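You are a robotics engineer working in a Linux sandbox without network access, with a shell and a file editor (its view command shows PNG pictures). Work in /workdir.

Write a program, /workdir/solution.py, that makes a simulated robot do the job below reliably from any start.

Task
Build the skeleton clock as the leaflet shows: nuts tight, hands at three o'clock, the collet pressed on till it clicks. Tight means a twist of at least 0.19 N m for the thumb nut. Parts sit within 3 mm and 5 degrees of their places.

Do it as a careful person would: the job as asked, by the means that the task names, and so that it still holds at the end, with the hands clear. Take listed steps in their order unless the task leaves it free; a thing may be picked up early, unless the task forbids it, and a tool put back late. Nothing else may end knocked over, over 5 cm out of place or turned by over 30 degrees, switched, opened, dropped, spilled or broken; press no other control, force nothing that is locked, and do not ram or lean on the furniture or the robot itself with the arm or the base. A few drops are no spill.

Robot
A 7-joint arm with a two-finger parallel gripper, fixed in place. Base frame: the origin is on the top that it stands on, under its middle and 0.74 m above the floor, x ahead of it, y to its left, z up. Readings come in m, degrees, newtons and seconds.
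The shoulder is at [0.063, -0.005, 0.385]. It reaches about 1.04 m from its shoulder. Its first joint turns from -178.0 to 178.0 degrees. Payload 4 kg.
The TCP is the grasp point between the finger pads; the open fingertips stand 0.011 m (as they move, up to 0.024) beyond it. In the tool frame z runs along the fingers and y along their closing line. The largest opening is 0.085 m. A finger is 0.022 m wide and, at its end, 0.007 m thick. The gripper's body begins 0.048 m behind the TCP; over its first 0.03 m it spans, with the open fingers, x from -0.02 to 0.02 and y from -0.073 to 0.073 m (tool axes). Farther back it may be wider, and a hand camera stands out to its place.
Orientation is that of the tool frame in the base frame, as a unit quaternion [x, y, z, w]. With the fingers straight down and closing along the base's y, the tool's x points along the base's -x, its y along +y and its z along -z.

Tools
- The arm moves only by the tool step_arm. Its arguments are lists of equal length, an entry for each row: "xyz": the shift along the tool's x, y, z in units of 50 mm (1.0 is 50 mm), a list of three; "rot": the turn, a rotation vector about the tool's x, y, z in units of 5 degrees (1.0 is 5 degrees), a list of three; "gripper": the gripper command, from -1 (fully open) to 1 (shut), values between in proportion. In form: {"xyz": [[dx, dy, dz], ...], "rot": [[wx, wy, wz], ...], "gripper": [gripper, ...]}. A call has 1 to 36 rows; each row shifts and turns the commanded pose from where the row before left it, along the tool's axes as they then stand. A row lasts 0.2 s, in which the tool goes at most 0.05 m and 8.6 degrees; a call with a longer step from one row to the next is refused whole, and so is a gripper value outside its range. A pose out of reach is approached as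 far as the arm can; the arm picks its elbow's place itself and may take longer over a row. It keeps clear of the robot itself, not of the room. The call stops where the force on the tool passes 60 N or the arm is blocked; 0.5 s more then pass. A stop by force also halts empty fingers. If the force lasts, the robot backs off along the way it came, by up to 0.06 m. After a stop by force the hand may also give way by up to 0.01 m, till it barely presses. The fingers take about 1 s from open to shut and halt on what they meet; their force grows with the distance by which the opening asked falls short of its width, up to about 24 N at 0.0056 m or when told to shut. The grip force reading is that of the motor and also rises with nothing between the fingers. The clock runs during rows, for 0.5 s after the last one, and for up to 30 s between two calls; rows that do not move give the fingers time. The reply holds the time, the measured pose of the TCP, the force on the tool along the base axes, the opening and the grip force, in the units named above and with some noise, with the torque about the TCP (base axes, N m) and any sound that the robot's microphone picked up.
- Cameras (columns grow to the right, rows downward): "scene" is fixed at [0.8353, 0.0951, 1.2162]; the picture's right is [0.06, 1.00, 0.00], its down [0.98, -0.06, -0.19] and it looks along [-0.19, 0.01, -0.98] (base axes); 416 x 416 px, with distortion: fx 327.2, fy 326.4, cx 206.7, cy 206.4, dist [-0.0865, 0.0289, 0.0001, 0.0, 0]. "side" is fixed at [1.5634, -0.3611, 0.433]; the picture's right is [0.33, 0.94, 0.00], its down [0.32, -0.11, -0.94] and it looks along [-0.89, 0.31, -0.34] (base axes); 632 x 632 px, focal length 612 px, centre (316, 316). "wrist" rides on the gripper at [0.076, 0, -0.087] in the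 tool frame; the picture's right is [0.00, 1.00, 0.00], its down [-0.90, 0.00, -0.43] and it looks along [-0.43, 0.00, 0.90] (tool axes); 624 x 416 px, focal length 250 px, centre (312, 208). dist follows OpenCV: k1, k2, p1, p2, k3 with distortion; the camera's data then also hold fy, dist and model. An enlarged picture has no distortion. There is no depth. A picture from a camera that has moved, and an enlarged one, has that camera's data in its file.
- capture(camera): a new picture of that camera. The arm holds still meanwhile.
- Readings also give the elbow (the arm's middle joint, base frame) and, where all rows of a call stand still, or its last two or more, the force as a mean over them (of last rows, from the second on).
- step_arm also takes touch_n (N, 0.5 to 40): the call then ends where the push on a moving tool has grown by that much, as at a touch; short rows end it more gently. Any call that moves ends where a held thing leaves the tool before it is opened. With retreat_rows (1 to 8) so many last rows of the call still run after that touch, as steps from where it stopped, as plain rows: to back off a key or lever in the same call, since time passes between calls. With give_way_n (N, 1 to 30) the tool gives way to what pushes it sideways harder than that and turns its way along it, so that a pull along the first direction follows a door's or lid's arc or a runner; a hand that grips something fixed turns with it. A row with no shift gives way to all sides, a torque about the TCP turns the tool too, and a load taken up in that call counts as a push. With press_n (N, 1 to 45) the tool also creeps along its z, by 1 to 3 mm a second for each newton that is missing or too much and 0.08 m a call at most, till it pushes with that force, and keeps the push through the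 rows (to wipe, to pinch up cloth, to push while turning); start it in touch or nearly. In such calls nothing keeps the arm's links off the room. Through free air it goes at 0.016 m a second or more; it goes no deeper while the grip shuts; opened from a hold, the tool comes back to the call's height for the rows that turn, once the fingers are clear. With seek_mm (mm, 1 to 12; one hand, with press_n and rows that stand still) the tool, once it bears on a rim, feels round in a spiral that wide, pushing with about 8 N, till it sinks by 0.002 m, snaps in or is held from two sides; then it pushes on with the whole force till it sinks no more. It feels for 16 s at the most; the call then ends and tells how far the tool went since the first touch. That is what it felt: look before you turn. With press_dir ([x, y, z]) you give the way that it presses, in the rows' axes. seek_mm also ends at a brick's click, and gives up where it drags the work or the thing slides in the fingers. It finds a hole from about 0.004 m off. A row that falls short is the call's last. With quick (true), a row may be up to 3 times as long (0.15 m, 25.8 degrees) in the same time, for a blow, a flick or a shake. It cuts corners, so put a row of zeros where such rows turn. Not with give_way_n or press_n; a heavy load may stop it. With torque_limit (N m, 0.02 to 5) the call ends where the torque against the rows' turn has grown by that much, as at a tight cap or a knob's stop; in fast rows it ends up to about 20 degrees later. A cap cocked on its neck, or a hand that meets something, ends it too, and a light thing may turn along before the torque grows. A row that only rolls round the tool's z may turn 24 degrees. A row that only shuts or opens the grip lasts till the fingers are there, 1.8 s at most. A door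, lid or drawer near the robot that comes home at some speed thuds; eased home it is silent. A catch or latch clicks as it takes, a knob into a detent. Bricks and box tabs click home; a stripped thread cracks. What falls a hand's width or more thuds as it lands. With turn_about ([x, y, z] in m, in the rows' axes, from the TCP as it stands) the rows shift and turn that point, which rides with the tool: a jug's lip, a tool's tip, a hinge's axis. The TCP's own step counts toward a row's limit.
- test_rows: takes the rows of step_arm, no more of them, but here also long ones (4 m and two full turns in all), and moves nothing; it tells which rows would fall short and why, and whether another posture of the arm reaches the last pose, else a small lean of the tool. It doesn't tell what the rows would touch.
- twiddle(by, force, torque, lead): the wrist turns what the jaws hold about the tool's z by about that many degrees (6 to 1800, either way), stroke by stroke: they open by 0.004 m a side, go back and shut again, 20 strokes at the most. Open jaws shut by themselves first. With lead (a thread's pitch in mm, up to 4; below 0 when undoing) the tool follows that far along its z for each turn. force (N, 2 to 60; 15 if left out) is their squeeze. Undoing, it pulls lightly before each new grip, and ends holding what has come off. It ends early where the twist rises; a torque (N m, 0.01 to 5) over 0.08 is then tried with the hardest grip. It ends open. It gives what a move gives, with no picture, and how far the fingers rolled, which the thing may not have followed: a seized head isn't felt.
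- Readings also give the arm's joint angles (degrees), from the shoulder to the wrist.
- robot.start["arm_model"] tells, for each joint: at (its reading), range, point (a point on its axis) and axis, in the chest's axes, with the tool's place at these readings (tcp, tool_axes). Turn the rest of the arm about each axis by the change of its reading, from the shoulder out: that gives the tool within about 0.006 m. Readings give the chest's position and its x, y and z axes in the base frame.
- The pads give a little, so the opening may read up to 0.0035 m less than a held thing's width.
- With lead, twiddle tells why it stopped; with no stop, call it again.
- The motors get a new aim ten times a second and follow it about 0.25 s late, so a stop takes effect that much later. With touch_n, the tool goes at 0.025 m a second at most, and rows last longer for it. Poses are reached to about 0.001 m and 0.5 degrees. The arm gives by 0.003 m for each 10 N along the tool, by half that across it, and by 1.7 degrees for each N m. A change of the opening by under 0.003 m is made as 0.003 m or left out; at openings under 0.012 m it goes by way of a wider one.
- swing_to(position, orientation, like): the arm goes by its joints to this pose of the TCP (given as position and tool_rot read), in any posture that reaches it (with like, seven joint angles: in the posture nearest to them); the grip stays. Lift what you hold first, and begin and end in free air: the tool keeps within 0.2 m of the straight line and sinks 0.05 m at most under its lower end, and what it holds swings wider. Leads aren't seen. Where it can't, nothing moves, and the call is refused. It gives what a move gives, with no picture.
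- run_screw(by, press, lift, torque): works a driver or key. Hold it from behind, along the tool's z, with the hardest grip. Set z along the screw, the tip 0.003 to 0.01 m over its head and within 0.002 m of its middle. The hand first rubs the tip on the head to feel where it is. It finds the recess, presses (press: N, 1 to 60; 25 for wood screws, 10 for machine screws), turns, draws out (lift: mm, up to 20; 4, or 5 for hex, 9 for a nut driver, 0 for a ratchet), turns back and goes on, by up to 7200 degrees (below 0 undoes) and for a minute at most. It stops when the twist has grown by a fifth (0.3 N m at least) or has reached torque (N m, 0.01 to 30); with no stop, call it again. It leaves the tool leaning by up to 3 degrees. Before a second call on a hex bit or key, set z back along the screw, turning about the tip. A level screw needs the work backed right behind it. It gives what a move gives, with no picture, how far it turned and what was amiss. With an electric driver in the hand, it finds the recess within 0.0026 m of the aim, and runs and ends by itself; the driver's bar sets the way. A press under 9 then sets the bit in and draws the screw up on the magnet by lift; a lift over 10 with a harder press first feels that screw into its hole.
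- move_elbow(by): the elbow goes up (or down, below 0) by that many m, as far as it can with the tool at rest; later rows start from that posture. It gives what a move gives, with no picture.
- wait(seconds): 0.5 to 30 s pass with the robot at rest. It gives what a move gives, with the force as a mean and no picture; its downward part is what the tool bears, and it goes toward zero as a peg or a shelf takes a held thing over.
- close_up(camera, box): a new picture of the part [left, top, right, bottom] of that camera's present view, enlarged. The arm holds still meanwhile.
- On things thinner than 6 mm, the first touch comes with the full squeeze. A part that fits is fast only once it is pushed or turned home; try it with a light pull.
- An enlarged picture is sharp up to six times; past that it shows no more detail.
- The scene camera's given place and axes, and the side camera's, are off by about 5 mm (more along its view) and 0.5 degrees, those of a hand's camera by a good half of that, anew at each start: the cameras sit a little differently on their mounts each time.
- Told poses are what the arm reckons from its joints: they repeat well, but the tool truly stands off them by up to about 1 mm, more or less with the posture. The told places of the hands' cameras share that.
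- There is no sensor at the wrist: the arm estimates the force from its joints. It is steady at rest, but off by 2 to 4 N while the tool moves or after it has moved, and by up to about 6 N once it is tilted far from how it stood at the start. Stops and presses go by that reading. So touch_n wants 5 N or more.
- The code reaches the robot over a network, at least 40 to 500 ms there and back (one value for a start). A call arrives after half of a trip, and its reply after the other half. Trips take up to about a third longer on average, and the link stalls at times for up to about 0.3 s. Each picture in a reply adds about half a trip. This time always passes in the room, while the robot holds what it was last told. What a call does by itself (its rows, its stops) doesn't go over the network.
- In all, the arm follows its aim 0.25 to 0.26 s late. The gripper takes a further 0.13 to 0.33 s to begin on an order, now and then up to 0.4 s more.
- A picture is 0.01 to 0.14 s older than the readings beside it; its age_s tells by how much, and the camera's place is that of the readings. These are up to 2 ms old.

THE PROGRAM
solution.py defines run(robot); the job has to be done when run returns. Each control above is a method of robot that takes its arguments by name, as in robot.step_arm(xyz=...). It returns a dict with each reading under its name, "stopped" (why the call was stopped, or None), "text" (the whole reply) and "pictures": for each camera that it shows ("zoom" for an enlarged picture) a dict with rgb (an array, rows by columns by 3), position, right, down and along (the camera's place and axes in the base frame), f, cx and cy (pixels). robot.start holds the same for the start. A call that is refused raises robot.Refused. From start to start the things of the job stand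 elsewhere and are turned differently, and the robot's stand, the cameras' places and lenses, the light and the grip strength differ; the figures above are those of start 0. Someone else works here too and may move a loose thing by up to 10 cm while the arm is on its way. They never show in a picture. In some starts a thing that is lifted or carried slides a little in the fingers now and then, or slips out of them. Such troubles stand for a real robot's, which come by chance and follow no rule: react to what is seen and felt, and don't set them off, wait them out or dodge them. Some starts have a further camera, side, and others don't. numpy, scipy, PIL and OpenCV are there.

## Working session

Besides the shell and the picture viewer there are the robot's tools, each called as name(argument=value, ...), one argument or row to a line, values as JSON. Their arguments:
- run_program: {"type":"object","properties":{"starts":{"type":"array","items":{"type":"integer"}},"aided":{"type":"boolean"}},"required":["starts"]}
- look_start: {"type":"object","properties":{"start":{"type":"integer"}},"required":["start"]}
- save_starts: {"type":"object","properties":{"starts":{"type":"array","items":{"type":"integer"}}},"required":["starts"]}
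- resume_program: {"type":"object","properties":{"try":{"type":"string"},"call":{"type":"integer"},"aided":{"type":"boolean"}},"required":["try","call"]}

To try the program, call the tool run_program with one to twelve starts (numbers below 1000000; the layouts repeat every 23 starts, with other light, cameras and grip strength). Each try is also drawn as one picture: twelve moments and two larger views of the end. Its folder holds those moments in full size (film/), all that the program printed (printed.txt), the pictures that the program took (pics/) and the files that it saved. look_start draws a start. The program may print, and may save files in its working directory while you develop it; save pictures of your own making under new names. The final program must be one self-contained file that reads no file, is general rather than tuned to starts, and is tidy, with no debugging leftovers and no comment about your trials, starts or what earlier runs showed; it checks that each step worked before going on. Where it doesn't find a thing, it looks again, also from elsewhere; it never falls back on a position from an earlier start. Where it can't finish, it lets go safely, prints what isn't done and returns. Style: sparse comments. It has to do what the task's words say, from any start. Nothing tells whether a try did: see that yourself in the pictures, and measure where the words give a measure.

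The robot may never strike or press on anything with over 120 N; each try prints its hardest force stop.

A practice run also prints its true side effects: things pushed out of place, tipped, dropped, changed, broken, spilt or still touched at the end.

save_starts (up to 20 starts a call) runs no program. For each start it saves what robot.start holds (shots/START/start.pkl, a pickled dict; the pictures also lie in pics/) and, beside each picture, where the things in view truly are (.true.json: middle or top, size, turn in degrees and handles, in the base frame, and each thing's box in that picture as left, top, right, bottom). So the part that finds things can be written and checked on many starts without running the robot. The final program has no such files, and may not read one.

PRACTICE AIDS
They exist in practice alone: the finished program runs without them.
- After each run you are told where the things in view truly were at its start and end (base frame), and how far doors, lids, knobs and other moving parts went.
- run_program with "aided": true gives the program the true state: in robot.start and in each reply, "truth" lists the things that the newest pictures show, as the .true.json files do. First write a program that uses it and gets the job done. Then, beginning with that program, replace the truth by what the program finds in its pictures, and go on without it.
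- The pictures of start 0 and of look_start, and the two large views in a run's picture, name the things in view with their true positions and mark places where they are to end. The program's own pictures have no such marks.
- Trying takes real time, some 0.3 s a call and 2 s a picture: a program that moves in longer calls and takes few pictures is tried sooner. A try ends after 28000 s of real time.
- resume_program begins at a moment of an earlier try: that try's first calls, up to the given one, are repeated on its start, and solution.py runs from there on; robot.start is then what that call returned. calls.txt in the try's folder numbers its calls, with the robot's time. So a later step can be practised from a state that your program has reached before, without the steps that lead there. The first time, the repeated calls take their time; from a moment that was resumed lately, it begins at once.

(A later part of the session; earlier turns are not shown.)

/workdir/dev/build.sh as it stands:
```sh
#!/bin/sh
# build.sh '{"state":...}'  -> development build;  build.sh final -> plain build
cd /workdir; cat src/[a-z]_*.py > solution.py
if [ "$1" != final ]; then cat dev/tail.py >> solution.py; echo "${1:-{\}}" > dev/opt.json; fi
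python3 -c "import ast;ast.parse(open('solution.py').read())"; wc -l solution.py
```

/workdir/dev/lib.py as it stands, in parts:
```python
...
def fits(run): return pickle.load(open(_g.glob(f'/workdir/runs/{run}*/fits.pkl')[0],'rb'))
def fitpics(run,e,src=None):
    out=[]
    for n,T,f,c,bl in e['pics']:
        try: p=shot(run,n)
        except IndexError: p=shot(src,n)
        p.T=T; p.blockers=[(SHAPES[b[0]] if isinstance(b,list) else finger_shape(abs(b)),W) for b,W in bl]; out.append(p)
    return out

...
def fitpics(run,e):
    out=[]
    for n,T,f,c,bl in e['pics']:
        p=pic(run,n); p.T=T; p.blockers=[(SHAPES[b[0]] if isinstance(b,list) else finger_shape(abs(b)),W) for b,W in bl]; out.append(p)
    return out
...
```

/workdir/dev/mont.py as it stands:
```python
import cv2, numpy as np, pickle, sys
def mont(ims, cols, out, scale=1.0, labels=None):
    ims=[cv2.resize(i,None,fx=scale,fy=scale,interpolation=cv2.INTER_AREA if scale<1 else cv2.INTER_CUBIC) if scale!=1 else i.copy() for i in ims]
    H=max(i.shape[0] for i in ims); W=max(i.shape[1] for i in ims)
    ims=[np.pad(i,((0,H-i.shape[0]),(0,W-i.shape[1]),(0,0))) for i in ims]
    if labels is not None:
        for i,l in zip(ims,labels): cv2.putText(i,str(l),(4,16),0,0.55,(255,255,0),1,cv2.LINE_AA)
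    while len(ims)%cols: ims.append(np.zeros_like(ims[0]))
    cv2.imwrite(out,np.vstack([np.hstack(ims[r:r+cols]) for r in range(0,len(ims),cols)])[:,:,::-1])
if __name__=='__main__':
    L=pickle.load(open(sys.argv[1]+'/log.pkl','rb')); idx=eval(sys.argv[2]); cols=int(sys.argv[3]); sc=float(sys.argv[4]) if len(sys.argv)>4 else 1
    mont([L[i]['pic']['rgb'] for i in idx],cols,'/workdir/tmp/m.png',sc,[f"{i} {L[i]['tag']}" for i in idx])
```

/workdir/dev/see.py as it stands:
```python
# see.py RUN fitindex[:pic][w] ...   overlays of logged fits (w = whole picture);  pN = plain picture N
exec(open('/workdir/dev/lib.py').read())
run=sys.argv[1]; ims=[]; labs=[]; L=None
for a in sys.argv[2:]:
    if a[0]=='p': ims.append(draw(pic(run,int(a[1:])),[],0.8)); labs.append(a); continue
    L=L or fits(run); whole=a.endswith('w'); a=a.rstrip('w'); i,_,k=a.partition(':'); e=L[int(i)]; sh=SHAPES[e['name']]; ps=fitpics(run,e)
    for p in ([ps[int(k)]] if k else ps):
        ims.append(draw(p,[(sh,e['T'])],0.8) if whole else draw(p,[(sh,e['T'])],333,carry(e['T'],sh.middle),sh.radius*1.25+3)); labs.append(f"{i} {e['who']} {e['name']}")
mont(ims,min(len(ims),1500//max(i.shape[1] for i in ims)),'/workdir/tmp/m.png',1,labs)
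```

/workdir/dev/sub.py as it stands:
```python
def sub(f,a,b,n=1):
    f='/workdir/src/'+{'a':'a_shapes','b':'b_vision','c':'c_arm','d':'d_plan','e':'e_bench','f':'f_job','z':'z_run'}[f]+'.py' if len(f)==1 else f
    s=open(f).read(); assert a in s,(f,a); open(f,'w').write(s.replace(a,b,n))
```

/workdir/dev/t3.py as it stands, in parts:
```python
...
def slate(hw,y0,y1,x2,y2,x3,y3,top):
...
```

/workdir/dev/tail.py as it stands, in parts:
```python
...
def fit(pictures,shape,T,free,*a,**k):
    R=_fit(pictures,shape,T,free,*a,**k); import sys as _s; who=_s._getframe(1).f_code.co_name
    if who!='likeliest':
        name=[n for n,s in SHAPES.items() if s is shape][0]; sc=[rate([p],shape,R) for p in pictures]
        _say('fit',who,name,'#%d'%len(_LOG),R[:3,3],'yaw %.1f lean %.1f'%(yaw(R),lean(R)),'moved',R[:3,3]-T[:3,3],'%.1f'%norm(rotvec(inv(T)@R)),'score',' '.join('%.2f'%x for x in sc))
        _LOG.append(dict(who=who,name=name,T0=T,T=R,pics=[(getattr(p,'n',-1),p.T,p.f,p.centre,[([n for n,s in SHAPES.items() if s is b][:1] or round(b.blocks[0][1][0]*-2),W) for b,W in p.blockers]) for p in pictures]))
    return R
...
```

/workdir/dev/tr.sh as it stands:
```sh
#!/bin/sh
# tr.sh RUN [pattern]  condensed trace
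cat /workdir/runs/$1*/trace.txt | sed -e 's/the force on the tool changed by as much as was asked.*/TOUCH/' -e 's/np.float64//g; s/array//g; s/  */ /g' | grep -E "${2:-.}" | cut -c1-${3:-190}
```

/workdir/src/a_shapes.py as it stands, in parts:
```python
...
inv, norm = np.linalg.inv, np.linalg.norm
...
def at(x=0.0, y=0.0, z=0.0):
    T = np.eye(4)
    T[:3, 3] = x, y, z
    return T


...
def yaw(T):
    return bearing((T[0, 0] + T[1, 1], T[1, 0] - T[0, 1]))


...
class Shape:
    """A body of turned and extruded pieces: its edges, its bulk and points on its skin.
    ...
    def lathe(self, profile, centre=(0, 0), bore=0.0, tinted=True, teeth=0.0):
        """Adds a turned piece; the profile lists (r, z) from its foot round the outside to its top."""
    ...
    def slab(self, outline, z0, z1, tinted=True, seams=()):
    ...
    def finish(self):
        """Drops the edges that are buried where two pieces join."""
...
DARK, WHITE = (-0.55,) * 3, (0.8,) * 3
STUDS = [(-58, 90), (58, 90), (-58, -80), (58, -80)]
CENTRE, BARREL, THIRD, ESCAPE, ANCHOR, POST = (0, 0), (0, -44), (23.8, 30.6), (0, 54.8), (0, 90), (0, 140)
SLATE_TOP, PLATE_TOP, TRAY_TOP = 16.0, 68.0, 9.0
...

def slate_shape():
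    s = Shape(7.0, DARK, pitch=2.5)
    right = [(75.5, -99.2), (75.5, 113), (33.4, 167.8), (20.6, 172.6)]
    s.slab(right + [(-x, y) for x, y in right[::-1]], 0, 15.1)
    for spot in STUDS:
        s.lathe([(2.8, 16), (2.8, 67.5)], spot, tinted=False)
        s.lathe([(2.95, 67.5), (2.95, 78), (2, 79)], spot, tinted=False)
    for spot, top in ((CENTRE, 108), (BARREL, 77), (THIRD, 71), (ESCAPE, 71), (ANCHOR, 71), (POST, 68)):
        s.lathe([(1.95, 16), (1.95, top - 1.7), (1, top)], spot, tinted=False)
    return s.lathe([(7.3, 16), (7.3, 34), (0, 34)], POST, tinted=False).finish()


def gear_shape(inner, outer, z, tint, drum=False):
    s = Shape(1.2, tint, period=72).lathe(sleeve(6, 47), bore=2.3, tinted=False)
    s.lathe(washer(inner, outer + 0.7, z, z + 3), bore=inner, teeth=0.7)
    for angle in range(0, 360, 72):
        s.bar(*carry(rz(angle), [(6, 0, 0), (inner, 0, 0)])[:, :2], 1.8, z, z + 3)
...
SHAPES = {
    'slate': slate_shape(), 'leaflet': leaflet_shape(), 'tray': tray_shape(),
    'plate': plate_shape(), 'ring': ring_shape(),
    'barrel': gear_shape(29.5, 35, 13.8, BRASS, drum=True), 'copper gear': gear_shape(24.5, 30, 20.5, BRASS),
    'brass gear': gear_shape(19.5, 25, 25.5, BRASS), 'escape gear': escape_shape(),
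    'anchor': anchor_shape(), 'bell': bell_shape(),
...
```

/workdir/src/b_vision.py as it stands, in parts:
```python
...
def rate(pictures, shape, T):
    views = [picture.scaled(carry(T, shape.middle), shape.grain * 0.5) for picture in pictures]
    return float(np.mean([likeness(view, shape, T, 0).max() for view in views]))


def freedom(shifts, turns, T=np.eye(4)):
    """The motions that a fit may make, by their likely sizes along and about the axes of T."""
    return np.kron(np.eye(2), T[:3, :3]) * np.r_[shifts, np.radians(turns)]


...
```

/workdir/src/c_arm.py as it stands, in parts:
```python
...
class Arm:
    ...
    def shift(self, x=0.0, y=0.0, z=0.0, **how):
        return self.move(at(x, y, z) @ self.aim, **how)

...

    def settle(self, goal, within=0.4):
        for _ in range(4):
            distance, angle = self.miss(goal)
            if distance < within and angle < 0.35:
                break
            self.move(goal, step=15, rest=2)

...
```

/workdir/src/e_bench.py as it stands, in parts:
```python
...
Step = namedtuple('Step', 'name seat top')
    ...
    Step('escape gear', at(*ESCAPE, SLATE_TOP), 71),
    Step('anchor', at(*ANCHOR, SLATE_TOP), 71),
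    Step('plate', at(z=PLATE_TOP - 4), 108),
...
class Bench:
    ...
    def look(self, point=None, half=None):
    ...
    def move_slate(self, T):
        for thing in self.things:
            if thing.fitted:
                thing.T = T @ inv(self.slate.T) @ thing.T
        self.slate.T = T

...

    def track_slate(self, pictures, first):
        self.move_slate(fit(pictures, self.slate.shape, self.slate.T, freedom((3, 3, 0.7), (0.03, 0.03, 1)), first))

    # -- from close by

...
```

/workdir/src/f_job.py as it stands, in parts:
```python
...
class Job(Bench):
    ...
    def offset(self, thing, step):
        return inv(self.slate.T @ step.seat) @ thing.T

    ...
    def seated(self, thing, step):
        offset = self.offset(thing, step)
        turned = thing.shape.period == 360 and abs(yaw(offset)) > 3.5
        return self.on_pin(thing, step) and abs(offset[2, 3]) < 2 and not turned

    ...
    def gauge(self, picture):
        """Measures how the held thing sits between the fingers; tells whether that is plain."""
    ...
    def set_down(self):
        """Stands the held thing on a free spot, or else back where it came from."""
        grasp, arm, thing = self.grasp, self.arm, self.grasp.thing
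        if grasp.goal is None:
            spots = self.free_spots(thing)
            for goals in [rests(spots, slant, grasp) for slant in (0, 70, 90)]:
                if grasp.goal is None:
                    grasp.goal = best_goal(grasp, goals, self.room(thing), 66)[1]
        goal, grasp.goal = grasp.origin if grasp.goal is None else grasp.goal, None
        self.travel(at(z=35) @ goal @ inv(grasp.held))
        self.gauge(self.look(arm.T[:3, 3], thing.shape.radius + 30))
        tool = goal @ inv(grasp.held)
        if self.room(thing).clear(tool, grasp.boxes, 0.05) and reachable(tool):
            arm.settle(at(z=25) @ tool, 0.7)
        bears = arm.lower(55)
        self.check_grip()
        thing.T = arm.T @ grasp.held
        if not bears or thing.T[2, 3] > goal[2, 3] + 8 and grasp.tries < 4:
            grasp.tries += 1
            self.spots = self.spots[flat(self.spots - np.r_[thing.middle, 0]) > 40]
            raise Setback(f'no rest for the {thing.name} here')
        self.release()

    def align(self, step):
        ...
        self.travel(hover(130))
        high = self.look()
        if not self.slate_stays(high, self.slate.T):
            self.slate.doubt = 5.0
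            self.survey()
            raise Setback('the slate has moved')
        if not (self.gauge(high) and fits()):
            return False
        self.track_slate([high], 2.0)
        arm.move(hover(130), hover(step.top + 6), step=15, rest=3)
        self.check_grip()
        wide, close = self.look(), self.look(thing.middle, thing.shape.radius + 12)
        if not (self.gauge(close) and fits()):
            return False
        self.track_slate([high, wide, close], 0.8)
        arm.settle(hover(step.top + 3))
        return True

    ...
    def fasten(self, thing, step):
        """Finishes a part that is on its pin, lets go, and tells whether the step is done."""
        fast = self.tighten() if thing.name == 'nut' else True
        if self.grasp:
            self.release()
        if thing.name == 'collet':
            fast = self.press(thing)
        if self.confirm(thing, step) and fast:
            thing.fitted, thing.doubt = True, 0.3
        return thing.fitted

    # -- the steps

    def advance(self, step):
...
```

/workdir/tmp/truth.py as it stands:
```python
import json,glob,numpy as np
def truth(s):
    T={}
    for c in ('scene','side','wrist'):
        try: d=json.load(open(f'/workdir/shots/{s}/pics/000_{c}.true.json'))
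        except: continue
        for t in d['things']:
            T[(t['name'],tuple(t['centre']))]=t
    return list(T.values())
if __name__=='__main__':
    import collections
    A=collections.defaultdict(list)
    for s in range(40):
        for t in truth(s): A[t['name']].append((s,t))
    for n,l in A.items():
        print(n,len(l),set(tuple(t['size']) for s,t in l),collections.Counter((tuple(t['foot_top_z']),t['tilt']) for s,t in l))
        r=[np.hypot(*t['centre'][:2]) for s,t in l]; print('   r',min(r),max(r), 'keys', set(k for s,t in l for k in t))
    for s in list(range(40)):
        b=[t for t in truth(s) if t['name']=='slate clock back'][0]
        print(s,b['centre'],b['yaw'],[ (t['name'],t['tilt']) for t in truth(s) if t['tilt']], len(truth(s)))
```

```bash
cd /workdir; dev/tr.sh 021 '^\[(10[4-9]|11[0-7]|20[6-9]|21[0-9]|22[0-4]) ' 170 | grep -v -e 'fit gauge' -e 'look p'; dev/tr.sh 021 'fit track' 120 | awk 'NR%2==0' | cut -d'[' -f3 | cut -c1-42 | tr '\n' ';'
```

```text
[104 202s] slate_stays True 0.84 0.84
[104 202s] gauged pillar [-0.2 -0.6 -0.4] [-0.4 -0.5 -0. ] 0.91 
[104 202s] fit track_slate slate #90 [523.9 66.4 0.4] yaw 135.7 lean 0.1 moved [ 2.6 -1.7 0.6] 0.4 score 0.86
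[105 205s] step_arm 8 [537.3 163.7 131.9] F [ 0.1 -1. -0.3] w 15.2 [ 12 46 -11 94 11 40 -5] 
[107 205s] gauged pillar [ 0.3 0. -0.2] [0.1 0.3 0. ] 0.90 
[107 205s] fit track_slate slate #95 [523.6 66.2 0.1] yaw 135.6 lean 0.1 moved [-0.3 -0.3 -0.3] 0.1 score 0.86 0.91 0.00
[108 208s] step_arm 3 [537.1 163.8 128.7] F [ 0.2 -0.7 -0.2] w 15.2 [ 12 46 -10 94 11 40 -6] 
[109 209s] step_arm 3 [537.1 163.8 128.8] F [ 0.3 -0.8 -0.2] w 15.2 [ 12 46 -10 94 11 40 -6] 
[110 210s] step_arm 3 [537.4 163.6 128.2] F [ 0.5 -0.6 -0.1] w 15.2 [ 12 46 -10 94 11 40 -6] 
[111 212s] step_arm 3 [536.9 163.6 127.9] F [ 0.3 -0.5 -0.5] w 15.2 [ 12 46 -10 94 11 40 -6] 
[112 213s] step_arm 19 {'touch_n': 8} [536.3 163.8 125.1] F [-0.7 -0.3 0.3] w 15.2 [ 12 47 -10 94 11 40 -6] stopped in row 3: TOUCH
[113 214s] step_arm 19 {'touch_n': 8} [536.1 164.1 124.3] F [-0.6 -0.2 0.8] w 15.2 [ 12 47 -10 94 11 40 -6] stopped in row 3: TOUCH
[114 218s] step_arm 18 {'touch_n': 8} [535.4 165.2 62.2] F [-4. 0.2 5.7] w 15.2 [14 54 -8 95 12 32 -6] 
[114 218s] release at [ 60.4 -80. 16.1]
[115 220s] step_arm 1 [535.3 165.1 62.2] F [ 0.6 -1.8 0.3] w 22.8 [14 54 -8 95 12 32 -7] 
[116 222s] step_arm 7 [536.8 164.2 110.9] F [1.1 0.1 0.3] w 22.8 [ 13 48 -10 94 11 38 -6] 
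[117 222s] fit confirm pillar #96 [536.6 165.4 16.6] yaw 45.9 lean 0.3 moved [ 0.2 -0.2 0.4] 0.3 score 0.87
[117 222s] fit confirm pillar #97 [537.1 165.5 17.8] yaw 45.8 lean 0.4 moved [-1. 1.5 1.7] 0.4 score 0.87
[117 222s] fit confirm pillar #98 [537.1 165.5 17.8] yaw 45.8 lean 0.4 moved [-1. 1.6 -1.3] 0.5 score 0.87
[117 222s] fit confirm pillar #99 [537.7 165.6 19.4] yaw 46.0 lean 0.3 moved [-0.4 1.7 -2.6] 0.3 score 0.83
[117 222s] confirm pillar OK [ 1.8 -0.5 1.7] yaw -89.8 lean 0.5
[117 222s] STEP barrel cpu 46
[207 381s] step_arm 11 [300.6 307.1 105.6] F [-0.5 -1.1 0.1] w 32.3 [ 51 40 0 118 1 22 -31] 
[208 381s] fit triangulate anchor #183 [301.3 306.7 8.9] yaw 117.4 lean 0.4 moved [-0.2 -0.4 -0.1] 0.4 score 1.08 1.05 1.02
[208 381s] fit triangulate anchor #184 [301.4 306.9 8.8] yaw 117.3 lean 0.0 moved [ 0. 0.2 -0.1] 0.1 score 1.09 1.06 1.02
[208 381s] grasp 1.2s cost 7.2 [ 51.8 390.4 69. -30.5 0. -0. ] -> [ 0.5 398.2 75.9 39. 0. -0.1] hold at [-0. -0. -4.5] 
[209 384s] step_arm 3 [300.5 306.9 86.5] F [-0.4 -0.8 0.1] w 19.4 [ 51 43 0 118 1 19 -31] 
[210 386s] step_arm 5 {'touch_n': 9} [300.4 306.6 68.6] F [ 0.1 -0.4 -0.2] w 19.4 [ 51 46 0 118 1 17 -31] 
[211 387s] step_arm 3 [300.8 307.1 69. ] F [ 0.2 -0.3 -0.2] w 19.4 [ 51 46 0 118 1 17 -31] 
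[212 388s] step_arm 1 [300.6 307.1 68.9] F [0.3 0.1 0.1] w 12.2 [ 52 45 0 118 1 16 -32] 
[213 390s] step_arm 3 [300.6 307.4 91. ] F [-0.4 -1.3 -1.2] w 12.2 [ 52 42 0 118 1 20 -32] 
[214 394s] step_arm 17 [458.2 4.6 190.4] F [ 0.3 -0.8 0.1] w 12.2 [ -5 30 -8 113 6 37 34] 
[215 394s] slate_stays True 1.04 1.04
[215 394s] gauged anchor [ 0.5 -0.6 -0.2] [-0.2 -0.8 -0.2] 0.90 
[215 394s] fit track_slate slate #189 [521.4 67.6 -0.6] yaw 135.5 lean 0.1 moved [ 0.1 -0.1 -0.3] 0.0 score 1.00
[216 397s] step_arm 8 [458.3 3.6 136.2] F [ 0.4 -1.3 -0.2] w 12.2 [ -5 36 -7 116 7 27 33] 
[218 397s] gauged anchor [-0.1 -0.1 -0.6] [ 0. 0.9 -0.1] 0.86 
[218 397s] fit track_slate slate #194 [521.5 67.7 -0.4] yaw 135.4 lean 0.1 moved [0.1 0. 0.2] 0.1 score 1.00 1.03 0.66
[219 400s] step_arm 3 [457.8 3.1 132.9] F [-0.3 -1.9 -0.3] w 12.2 [ -4 37 -6 115 7 28 32] 
[220 404s] step_arm 17 {'touch_n': 8} [457.4 3.4 75.9] F [ 0.5 -1. 1. ] w 12.2 [ -3 45 -4 117 8 18 31] stopped in row 17: TOUCH
[221 405s] step_arm 3 {'touch_n': 8} [457.5 3.4 75.9] F [-0.3 -1. 5.3] w 12.2 [ -3 45 -4 117 8 18 31] 
[221 405s] release at [-0.1 89.7 17. ]
[222 407s] step_arm 1 [457.4 3.4 75.9] F [ 0.9 -1.1 0.4] w 18.6 [ -3 45 -4 117 8 18 31] 
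[223 409s] step_arm 6 [457.3 3.1 111.1] F [-0.2 -0.7 0.7] w 18.6 [ -4 40 -5 116 8 23 32] 
[224 409s] fit confirm anchor #195 [458.8 3.8 17.7] yaw 135.6 lean 0.2 moved [0.2 0.1 1.2] 0.2 score 1.07
[224 409s] fit confirm anchor #196 [458.6 3.7 17.5] yaw 135.5 lean 0.1 moved [0.2 0.1 1.9] 0.1 score 1.07
[224 409s] fit confirm anchor #197 [458.6 3.8 17.6] yaw 135.4 lean 0.1 moved [ 0.3 0.2 -1. ] 0.1 score 1.07
[224 409s] fit confirm anchor #198 [458.6 3.8 17.7] yaw 135.4 lean 0.1 moved [ 0.3 0.2 -3.9] 0.1 score 1.07
[224 409s] confirm anchor NOT [-0.2 -0.5 2.2] yaw 0.1 lean 0.1
[224 409s] STEP anchor cpu 65
521.4 67.5 -0.1] yaw 135.6 lean 0.0 moved ;521.4 67.7 -0.4] yaw 135.5 lean 0.0 moved ;521.3 68.2 -0.2] yaw 135.4 lean 0.1 moved ;523.6 66.2 0.1] yaw 135.6 lean 0.1 moved ;522.1 67.8 0.3] yaw 135.6 lean 0.1 moved ;521.8 67.9 -0. ] yaw 135.5 lean 0.1 moved ;521.7 67.8 0.2] yaw 135.5 lean 0.1 moved ;521.3 67.7 -0.3] yaw 135.5 lean 0.1 moved ;521.5 67.7 -0.4] yaw 135.4 lean 0.1 moved ;521.2 67.7 -0.5] yaw 135.4 lean 0.1 moved ;521.3 67.5 -0.5] yaw 135.4 lean 0.1 moved ;521.3 67.5 -0.4] yaw 135.4 lean 0.1 moved ;
```

```bash
cd /workdir; dev/tr.sh 021 'release at' | cut -d'[' -f3 | tr '\n' ' '; python3 dev/see.py 021 90w 95:1w 95:2w 195
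```

```text
-58.3 89.7 16.6] 57.6 89.5 16.3] -58. -80.5 16. ]  60.4 -80. 16.1]  0.8 -44. 16.1]  0.4 0. 16.3] 24.4 30.4 16.1]  0.5 55.6 15.3] -0.1 89.7 17. ]  0. 88.5 17.8]  0.1 89.8 17.3] -0.2 89.3 17.3] 
```

View /workdir/tmp/m.png

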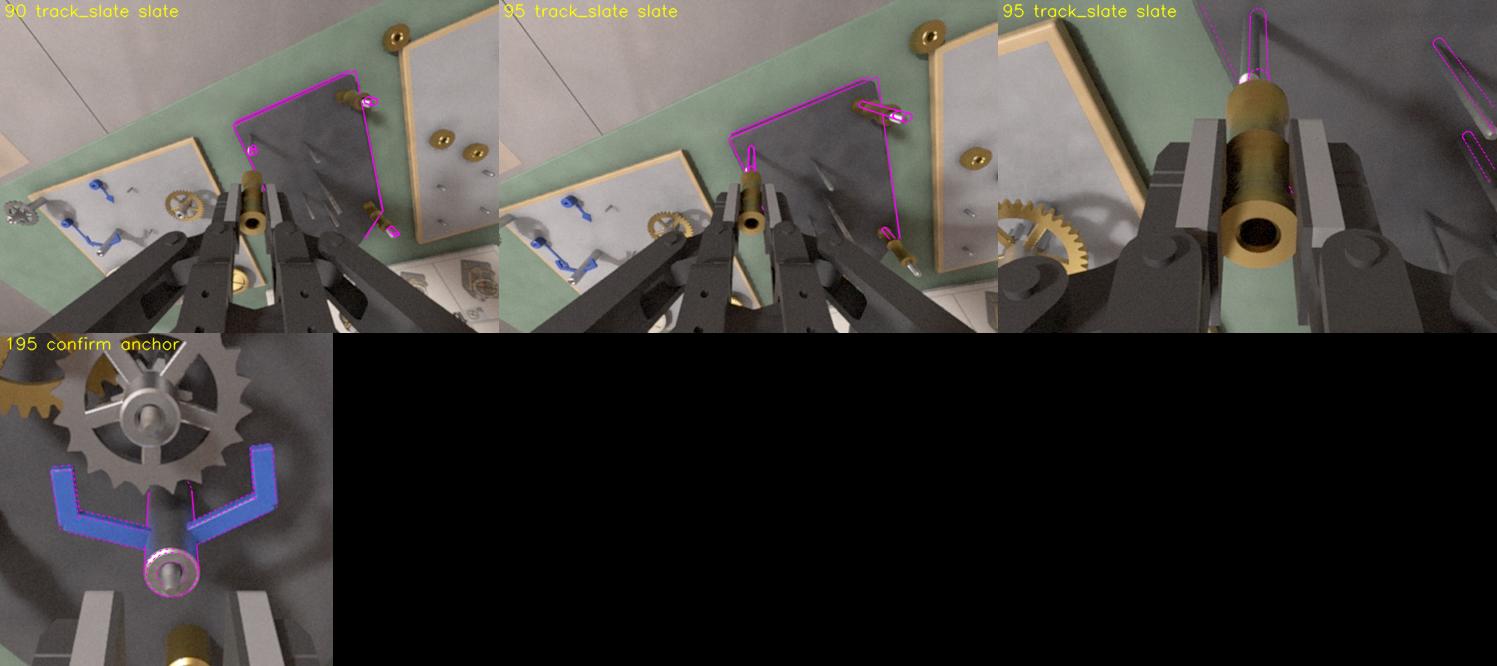

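```bash
cd /workdir; python3 - <<'EOF'
exec(open('dev/sub.py').read())
sub('a','''def slate_shape():
    s = Shape(7.0, DARK, pitch=2.5)
    right = [(75.5, -99.2), (75.5, 113), (33.4, 167.8), (20.6, 172.6)]
    s.slab(right + [(-x, y) for x, y in right[::-1]], 0, 15.1)
    for spot in STUDS:''','''def with_pins(s):
    for spot in STUDS:''')
sub('a','''    return s.lathe([(7.3, 16), (7.3, 34), (0, 34)], POST, tinted=False).finish()
''','''    return s.lathe([(7.3, 16), (7.3, 34), (0, 34)], POST, tinted=False).finish()


def slate_shape():
    right = [(75.5, -99.2), (75.5, 113), (33.4, 167.8), (20.6, 172.6)]
    return with_pins(Shape(7.0, DARK, pitch=2.5).slab(right + [(-x, y) for x, y in right[::-1]], 0, 15.1))
''')
sub('a',"'slate': slate_shape(), ","'slate': slate_shape(), 'pins': with_pins(Shape(1.0, None, pitch=1.0)), ")
sub('e',"Step('anchor', at(*ANCHOR, SLATE_TOP), 71)","Step('anchor', at(*ANCHOR, SLATE_TOP + 1), 71)")
sub('f',"abs(offset[2, 3]) < 2 and","abs(offset[2, 3]) < 2.4 and")
EOF
cat > dev/t9.py <<'EOF'
exec(open('/workdir/dev/lib.py').read())
L=fits('021'); S=[e for e in L if e['who']=='calibrate'][-1]['T']; P=SHAPES['pins']; print(S[:3,3],yaw(S))
for e in L:
    if e['who']=='track_slate' and len(e['pics'])==3:
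        ps=fitpics('021',e); D=S@inv(e['T0'])
        for p in ps: p.blockers=[(b,D@W if b in (SHAPES['slate'],) else W) for b,W in p.blockers]
        o=[]
        for d in ((0,0),(2,0),(0,-2),(-3,3)):
            T=fit(ps,P,at(*d)@S,freedom((2,2,0.5),(0.02,0.02,0.5)),0.7); o.append('%s %.1f %.2f'%(np.round((inv(S)@T)[:3,3],1),yaw(inv(S)@T),rate(ps,P,T)))
        print(' | '.join(o), ['%.2f'%rate([p],P,S) for p in ps])
EOF
python3 dev/t9.py
```

```text
[521.27  67.46  -0.16] 135.54338208092688
[-0.1 -0.1 -0.1] 0.0 0.81 | [-0.1 -0.  -0.1] 0.0 0.81 | [-0.1 -0.  -0.1] 0.0 0.81 | [ 2.1  0.8 -0.1] 0.3 0.20 ['0.88', '0.92', '0.63']
[ 0.  -0.3  0.2] -0.1 0.54 | [-0.  -0.3  0.2] -0.1 0.55 | [ 0.  -0.3  0.2] -0.1 0.53 | [ 4.3  2.4 -0.3] 0.2 0.20 ['0.48', '0.51', '0.68']
[ 0.1  0.3 -0.1] 0.2 0.21 | [-0.1  0.2 -0. ] 0.3 0.22 | [-1.4  1.1  0. ] 1.1 0.30 | [ 3.7 -0.8  0.1] -0.1 -0.03 ['0.00', '0.20', '0.47']
[ 0.6 -0.5  0.2] -0.1 0.46 | [-0.1 -0.8  0.3] 0.3 0.36 | [ 0.4  0.1 -0.2] -0.2 0.46 | [ 3.9  1.5 -0.1] 0.3 0.23 ['0.46', '0.22', '0.56']
[-0.1 -0.7  0.1] 0.0 0.28 | [-0.1 -0.8  0.1] 0.0 0.28 | [-1.1  3.3 -0.2] -0.2 0.13 | [4.7 0.6 0. ] 0.2 0.29 ['0.54', '0.04', '0.22']
[ 0.3 -0.5  0.6] 0.0 0.37 | [ 0.1 -0.7  0.4] 0.1 0.37 | [ 0.2 -0.1  0.2] 0.0 0.37 | [ 4.7 -1.2  0.3] 0.4 0.34 ['0.28', '0.25', '0.47']
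[ 0.1 -0.5  0.6] 0.0 0.45 | [ 0.  -0.5  0.6] 0.0 0.44 | [-0.  -0.3  0.3] -0.1 0.45 | [ 5.   1.  -0.2] 0.3 0.30 ['0.31', '0.33', '0.64']
[ 0.  -0.2 -0. ] -0.2 0.33 | [-1.9 -4.3  0.6] -0.2 0.20 | [-3.1  1.8  0.1] -0.0 0.23 | [ 4.1 -0.8 -0.3] -0.4 0.31 ['0.17', '0.07', '0.54']
[-0.2 -0.5 -0.1] -0.3 0.38 | [-2.2 -2.3  0.4] -0.4 0.19 | [-1.8  3.2 -0.2] -0.1 0.19 | [ 4.6 -0.2 -0.1] -0.4 0.22 ['0.18', '0.35', '0.42']
[ 0.1 -0.2 -0. ] -0.3 0.34 | [-1.6 -3.4  0.3] 0.1 0.20 | [-0.9  2.7 -0.3] 0.2 0.01 | [ 4.4  0.5 -0.2] -0.4 0.20 ['0.08', '0.32', '0.36']
[-0.1 -0.2 -0. ] -0.3 0.35 | [-1.  -3.3  0. ] 0.5 0.23 | [-0.2 -0.1 -0.1] -0.3 0.36 | [ 3.8 -0.3 -0.1] -0.9 0.23 ['0.16', '0.32', '0.39']
[-0.  -0.2  0.1] -0.3 0.34 | [-1.8 -3.2  0.3] 0.1 0.22 | [-0.  -0.1  0.1] -0.3 0.33 | [ 4.4  1.  -0.2] -0.3 0.17 ['0.09', '0.34', '0.39']
```

```bash
cd /workdir; python3 - <<'EOF'
exec(open('dev/sub.py').read())
sub('a','''def with_pins(s):
    for spot in STUDS:''','''def slate_shape():
    s = Shape(7.0, DARK, pitch=2.5)
    right = [(75.5, -99.2), (75.5, 113), (33.4, 167.8), (20.6, 172.6)]
    s.slab(right + [(-x, y) for x, y in right[::-1]], 0, 15.1)
    for spot in STUDS:''')
sub('a','''

def slate_shape():
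    right = [(75.5, -99.2), (75.5, 113), (33.4, 167.8), (20.6, 172.6)]
    return with_pins(Shape(7.0, DARK, pitch=2.5).slab(right + [(-x, y) for x, y in right[::-1]], 0, 15.1))
''','')
sub('a',"'pins': with_pins(Shape(1.0, None, pitch=1.0)), ","")
sub('e','''    def track_slate(self, pictures, first):
        self.move_slate(fit(pictures, self.slate.shape, self.slate.T, freedom((3, 3, 0.7), (0.03, 0.03, 1)), first))

''','')
sub('f','''        self.track_slate([high], 2.0)
''','')
sub('f','''        wide, close = self.look(), self.look(thing.middle, thing.shape.radius + 12)
        if not (self.gauge(close) and fits()):
            return False
        self.track_slate([high, wide, close], 0.8)
''','''        if not (self.gauge(self.look(thing.middle, thing.shape.radius + 12)) and fits()):
            return False
''')
sub('f','''        grasp.tries += 1
        arm.shift(z=max(step''','''        grasp.tries, self.slate.doubt = grasp.tries + 1, 1.0
        arm.shift(z=max(step''')
sub('f','''            thing.fitted, thing.doubt = True, 0.3
        return thing.fitted
''','''            thing.fitted, thing.doubt = True, 0.3
        else:
            self.slate.doubt = 1.0
        return thing.fitted
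''')
sub('c',"    def settle(self, goal, within=0.4):\n        for _ in range(4):","    def settle(self, goal, within=0.5):\n        for _ in range(3):")
EOF
ls runs/021_start17/ | grep state | tr '\n' ' '; dev/build.sh '{"attempts":3,"state":"/workdir/runs/021_start17/state_224.pkl"}'
```

```text
state_117.pkl state_144.pkl state_163.pkl state_181.pkl state_202.pkl state_224.pkl state_254.pkl state_277.pkl state_47.pkl state_67.pkl state_90.pkl state_94.pkl 1858 solution.py
```

resume_program(
  try="021_start17",
  call=224,
)

```text
start 17: the program ran to its end; ended at 857 s after 145 calls; force stops 0; side effects: skel nut0 is still touched; picture: runs/022_start17/film.png
truly, at the start (base frame, m): slate clock back middle [0.494, 0.042, 0.054], turned 136.0 degrees; clock pillar middle [0.489, -0.203, 0.033], turned -171.0 degrees; clock pillar middle [0.705, -0.097, 0.033], turned -138.0 degrees; clock pillar middle [0.537, -0.187, 0.033], turned -175.0 degrees; clock pillar middle [0.667, -0.088, 0.033], turned 142.0 degrees; spring barrel middle [0.265, 0.101, 0.033], turned 131.0 degrees; large copper gear middle [0.337, 0.164, 0.033], turned 131.0 degrees; small brass gear middle [0.411, 0.215, 0.033], turned 131.0 degrees; steel escape gear middle [0.32, 0.421, 0.033], turned -11.0 degrees; pallet anchor middle [0.307, 0.31, 0.033], turned 117.0 degrees; pierced clock plate middle [0.68, -0.237, 0.023], turned 135.0 degrees; clock bell middle [0.815, -0.146, 0.023], turned 135.0 degrees; chapter ring middle [0.172, 0.246, 0.015], turned -8.0 degrees; hour hand middle [0.372, 0.334, 0.014], turned 132.0 degrees; minute hand middle [0.271, 0.365, 0.014], turned 131.0 degrees; thumb nut middle [0.621, -0.117, 0.015], turned 121.0 degrees
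truly, at the end (base frame, m): slate clock back middle [0.494, 0.042, 0.054], turned 136.0 degrees; clock pillar middle [0.415, 0.044, 0.04], turned -155.0 degrees; clock pillar middle [0.534, 0.165, 0.04], turned -93.0 degrees; clock pillar middle [0.498, -0.037, 0.04], turned -174.0 degrees; clock pillar middle [0.617, 0.085, 0.04], turned 143.0 degrees; spring barrel middle [0.55, 0.1, 0.04], turned 119.0 degrees; large copper gear middle [0.519, 0.068, 0.04], turned 88.0 degrees; small brass gear middle [0.481, 0.063, 0.04], turned 118.0 degrees; steel escape gear middle [0.481, 0.029, 0.04], turned 2.0 degrees; pallet anchor middle [0.462, 0.009, 0.04], turned 135.0 degrees; pierced clock plate middle [0.516, 0.064, 0.066], turned 136.0 degrees; clock bell middle [0.422, -0.032, 0.05], turned 136.0 degrees; chapter ring middle [0.172, 0.246, 0.015], turned -8.0 degrees; hour hand middle [0.371, 0.334, 0.014], turned 132.0 degrees; minute hand middle [0.271, 0.365, 0.014], turned 131.0 degrees; thumb nut middle [0.125, 0.483, 0.006], turned -130.0 degrees
```

```bash
cd /workdir; cat > dev/ev.sh <<'EOF'
#!/bin/sh
# ev.sh RUN : events only
cd /workdir; dev/tr.sh $1 'STEP|SETBACK|SLID|UNSURE|ASIDE|\] confirm|SOUND|REFUSED|MISSING|LEFT|Error|seek_mm|swing_to|stays False|END' 400 | sed -E -e 's/ cpu [0-9]+$//' -e 's/^\[([0-9]+) [0-9]+s\]/\1/' -e 's/confirm [a-z ]+ OK.*/ok/' -e 's/ STEP//' -e "s/step_arm.*seek_mm.*\] w [0-9.]+ \[[^]]*\]/SEEK/" | cut -c1-${2:-110} | tr '\n' ';' | sed -E 's/;[0-9]+ ok;/ ok; /g'; echo
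EOF
chmod +x dev/ev.sh; dev/ev.sh 022; dev/tr.sh 022 . 210 | grep -v -e 'fit ' -e 'look p' | tail -62
```

```text
224 anchor;226 plate ok; 247 bell;263 gauged bell [-1.6 -0.3 8.9] [ 0.3 -3. 0.1] 0.68 SLID  ok; 270 nut ok; 293 nut;309 gauged nut [-0.3 0.1 1.1] [ 0. -9.7 0. ] 0.89 SLID ;311 gauged nut [-0.2 -0.1 -0.5] [-0.4 6.6 -0.1] 0.92 SLID ;318 SETBACK no rest for the nut here;318 nut held;326 SETBACK no rest for the nut here;326 nut held;334 SETBACK no rest for the nut here;334 LEFT ['nut', 'nut', 'nut', 'ring', 'hour hand', 'minute hand', 'collet'];343 SETBACK no rest for the nut here;347 REFUSED swing_to it found no way there; nothing moved;355 SETBACK no rest for the nut here;362 SETBACK no rest for the nut here;369 SETBACK no rest for the nut here;369 END;
[318 765s] SETBACK no rest for the nut here
[318 765s] STEP nut held cpu 18
[319 767s] step_arm 7 [ 531.2 -397.8 63. ] F [ 1.1 0.2 -0.3] w 24.3 [-51 65 -23 68 26 50 -16] 
[320 767s] gauged nut [ 0. -0. 0.] [-0.3 0.3 -0. ] 0.90 
[321 769s] step_arm 3 [ 531.1 -397.8 53.1] F [ 1.1 0.9 -0.3] w 24.3 [-51 66 -23 68 26 50 -16] 
[322 770s] step_arm 3 [ 532. -398.3 52.8] F [ 0.5 0.3 -0.5] w 24.3 [-51 66 -23 68 26 50 -16] 
[323 773s] step_arm 16 {'touch_n': 8} [ 531.9 -397.9 26.5] F [ 0.6 1. -0.1] w 24.3 [-51 68 -22 68 27 47 -16] stopped in row 10: TOUCH
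[324 774s] step_arm 10 {'touch_n': 8} [ 532.1 -398.1 26.5] F [ 0.7 0.7 -0.6] w 24.3 [-51 68 -22 68 26 47 -16] stopped in row 3: TOUCH
[325 776s] step_arm 10 {'touch_n': 8} [ 532. -398. 26.5] F [ 0.2 0.8 -0.3] w 24.3 [-50 68 -21 68 26 47 -16] stopped in row 3: TOUCH
[326 777s] step_arm 10 {'touch_n': 8} [ 532.1 -398.1 26.5] F [ 0.1 0.6 -0.6] w 24.3 [-50 68 -21 68 26 47 -16] stopped in row 3: TOUCH
[326 777s] SETBACK no rest for the nut here
[326 777s] STEP nut held cpu 19
[327 779s] step_arm 7 [ 492.6 -410.7 62.8] F [-0.2 -0.6 -0.4] w 24.3 [-54 63 -21 73 24 47 -16] 
[328 779s] gauged nut [ 0.1 0. -0.4] [-0.1 -0.8 -0. ] 0.94 
[329 781s] step_arm 3 [ 491.8 -410.5 53.3] F [-0.3 -0.2 -0.3] w 24.3 [-54 63 -20 74 25 45 -16] 
[330 782s] step_arm 3 [ 492.3 -410.4 53.2] F [-0.4 -0.2 -0.6] w 24.3 [-54 63 -20 75 25 44 -16] 
[331 785s] step_arm 16 {'touch_n': 8} [ 493.1 -411.3 26.6] F [ 0.8 -0.3 0.6] w 24.3 [-54 66 -19 74 25 42 -16] stopped in row 9: TOUCH
[332 786s] step_arm 10 {'touch_n': 8} [ 493.2 -411.4 26.6] F [ 1.1 -0.6 0.2] w 24.3 [-54 66 -19 74 25 42 -16] stopped in row 3: TOUCH
[333 788s] step_arm 10 {'touch_n': 8} [ 492.8 -411.3 26.5] F [ 1. -0.5 0.6] w 24.3 [-54 66 -19 74 25 42 -16] stopped in row 3: TOUCH
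[334 789s] step_arm 10 {'touch_n': 8} [ 492.9 -411.4 26.5] F [ 1. -0.3 0.4] w 24.3 [-54 66 -19 74 25 42 -16] stopped in row 3: TOUCH
[334 789s] SETBACK no rest for the nut here
[334 789s] LEFT ['nut', 'nut', 'nut', 'ring', 'hour hand', 'minute hand', 'collet']
[335 794s] step_arm 23 [ 414.8 -479.6 62.5] F [ 0.3 -0.6 0. ] w 24.3 [-69 66 -31 72 34 52 40] 
[336 794s] gauged nut [ 0.1 0. -0.1] [-0.1 -0.7 -0. ] 1.02 
[337 796s] step_arm 3 [ 413.3 -479.8 52.2] F [-0.1 0.1 -0.3] w 24.3 [-70 66 -31 72 34 50 40] 
[338 798s] step_arm 3 [ 413.4 -479.8 52.4] F [-0.2 0.1 -0.4] w 24.3 [-70 66 -31 72 34 50 40] 
[339 799s] step_arm 3 [ 414.8 -479.6 53. ] F [-0.6 -0.4 -0.6] w 24.3 [-70 66 -31 72 34 50 40] 
[340 801s] step_arm 16 {'touch_n': 8} [ 414.5 -479.9 26.7] F [ 0.1 -0.1 0.5] w 24.3 [-69 69 -29 72 34 47 40] stopped in row 9: TOUCH
[341 803s] step_arm 10 {'touch_n': 8} [ 414.5 -480. 26.7] F [ 0.4 -0.2 0. ] w 24.3 [-69 69 -29 72 34 47 40] stopped in row 3: TOUCH
[342 804s] step_arm 10 {'touch_n': 8} [ 414.5 -480.1 26.7] F [ 0.5 -0.3 0. ] w 24.3 [-69 69 -29 72 34 47 40] stopped in row 3: TOUCH
[343 805s] step_arm 10 {'touch_n': 8} [ 414.6 -480.2 26.7] F [ 0.4 -0.2 -0.3] w 24.3 [-69 69 -29 72 34 47 40] stopped in row 3: TOUCH
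[343 805s] SETBACK no rest for the nut here
[344 813s] step_arm 36 [299.2 310.9 264.1] F [ 0.7 -0.8 -1.1] w 24.3 [ 13 30 -53 110 28 51 -10] 
[345 819s] step_arm 21 [ 36. 307.3 63.2] F [ 0.1 -0.8 -0.5] w 24.3 [103 44 13 136 74 -10 -73] 
[346 822s] step_arm 8 [ 33.8 306.7 399.4] F [ 0.3 -0.1 -1.2] w 24.3 [ 14 6 -85 107 6 69 -5] 
[347 822s] REFUSED swing_to it found no way there; nothing moved
[348 823s] move_elbow 0 {'by': 0.2} [ 34.7 307.5 399.5] F [ 0.2 0.2 -0.9] w 24.3 [ 14 6 -84 107 6 69 -5] {'out of reach, approached as far as the arm can': 'row 1'}
[349 827s] step_arm 14 [ 31.4 305.2 62.8] F [ 0. -0.4 0.3] w 24.3 [102 44 10 136 71 -9 -70] 
[350 827s] gauged nut [ 0.1 -0.1 0.3] [-0.1 0.6 -0. ] 0.90 
[351 829s] step_arm 3 [ 31.5 305.4 52.5] F [-0.1 -0.4 0.5] w 24.3 [104 47 13 136 71 -11 -71] 
[352 832s] step_arm 16 {'touch_n': 8} [ 31.2 305.7 26.5] F [ 0.4 -0.9 -0.3] w 24.3 [108 52 19 135 63 -18 -64] stopped in row 9: TOUCH
[353 833s] step_arm 10 {'touch_n': 8} [ 31.4 305.6 26.5] F [ 0.8 -1.1 -0.3] w 24.3 [108 52 19 135 63 -18 -63] stopped in row 2: TOUCH
[354 834s] step_arm 10 {'touch_n': 8} [ 31.3 305.7 26.5] F [ 0.3 -0.6 -0.6] w 24.3 [108 52 18 135 62 -18 -63] stopped in row 2: TOUCH
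[355 835s] step_arm 10 {'touch_n': 8} [ 31.4 305.7 26.5] F [ 0.4 -1.3 -0.9] w 24.3 [108 52 18 135 62 -18 -63] stopped in row 3: TOUCH
[355 835s] SETBACK no rest for the nut here
[356 838s] step_arm 8 [ 41.3 405.8 62.9] F [-0.1 -0.2 -0.6] w 24.3 [ 72 52 -29 116 58 25 -53] 
[357 838s] gauged nut [ 0.1 0. -0.1] [0. 0. 0.] 0.90 
[358 840s] step_arm 3 [ 41.3 406. 52.4] F [ 0.5 -0.8 -0.3] w 24.3 [ 73 53 -27 116 60 24 -54] 
[359 842s] step_arm 16 {'touch_n': 8} [ 41.1 406.3 26.5] F [ 0. -0.8 1.7] w 24.3 [ 76 55 -22 116 63 19 -58] stopped in row 9: TOUCH
[360 844s] step_arm 10 {'touch_n': 8} [ 41.3 406.2 26.5] F [ 0.3 -0.7 1.1] w 24.3 [ 76 55 -22 116 63 19 -58] stopped in row 2: TOUCH
[361 845s] step_arm 10 {'touch_n': 8} [ 41.3 406.2 26.5] F [-0.2 -0.8 0.8] w 24.3 [ 76 55 -22 116 63 19 -57] stopped in row 3: TOUCH
[362 846s] step_arm 10 {'touch_n': 8} [ 41.4 406.1 26.5] F [ 0. -0.3 0.6] w 24.3 [ 76 55 -22 116 63 19 -57] stopped in row 3: TOUCH
[362 846s] SETBACK no rest for the nut here
[363 849s] step_arm 9 [125. 482.8 62.7] F [ 0. -0.5 -0.8] w 24.3 [ 61 57 -33 100 48 36 -39] 
[364 849s] gauged nut [ 0. -0. -0.1] [ 0. -0. 0.] 0.89 
[365 851s] step_arm 3 [124.8 482.5 52.5] F [ 0.1 0. -1.3] w 24.3 [ 62 58 -32 100 49 34 -40] 
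[366 853s] step_arm 16 {'touch_n': 8} [125.3 483.1 26.6] F [ 0.2 -0.8 -0.5] w 24.3 [ 63 61 -30 99 52 32 -43] stopped in row 9: TOUCH
[367 854s] step_arm 10 {'touch_n': 8} [125.5 483. 26.6] F [ 0.4 -0.5 -0.3] w 24.3 [ 63 61 -30 99 52 32 -43] stopped in row 3: TOUCH
[368 856s] step_arm 10 {'touch_n': 8} [125.3 482.8 26.6] F [ 0. -0.6 -0.5] w 24.3 [ 63 61 -30 99 52 32 -43] stopped in row 3: TOUCH
[369 857s] step_arm 10 {'touch_n': 8} [125.3 482.9 26.6] F [ 0.1 -0.8 -0.4] w 24.3 [ 63 61 -30 99 52 32 -42] stopped in row 3: TOUCH
[369 857s] SETBACK no rest for the nut here
[369 857s] END cpu 22
```

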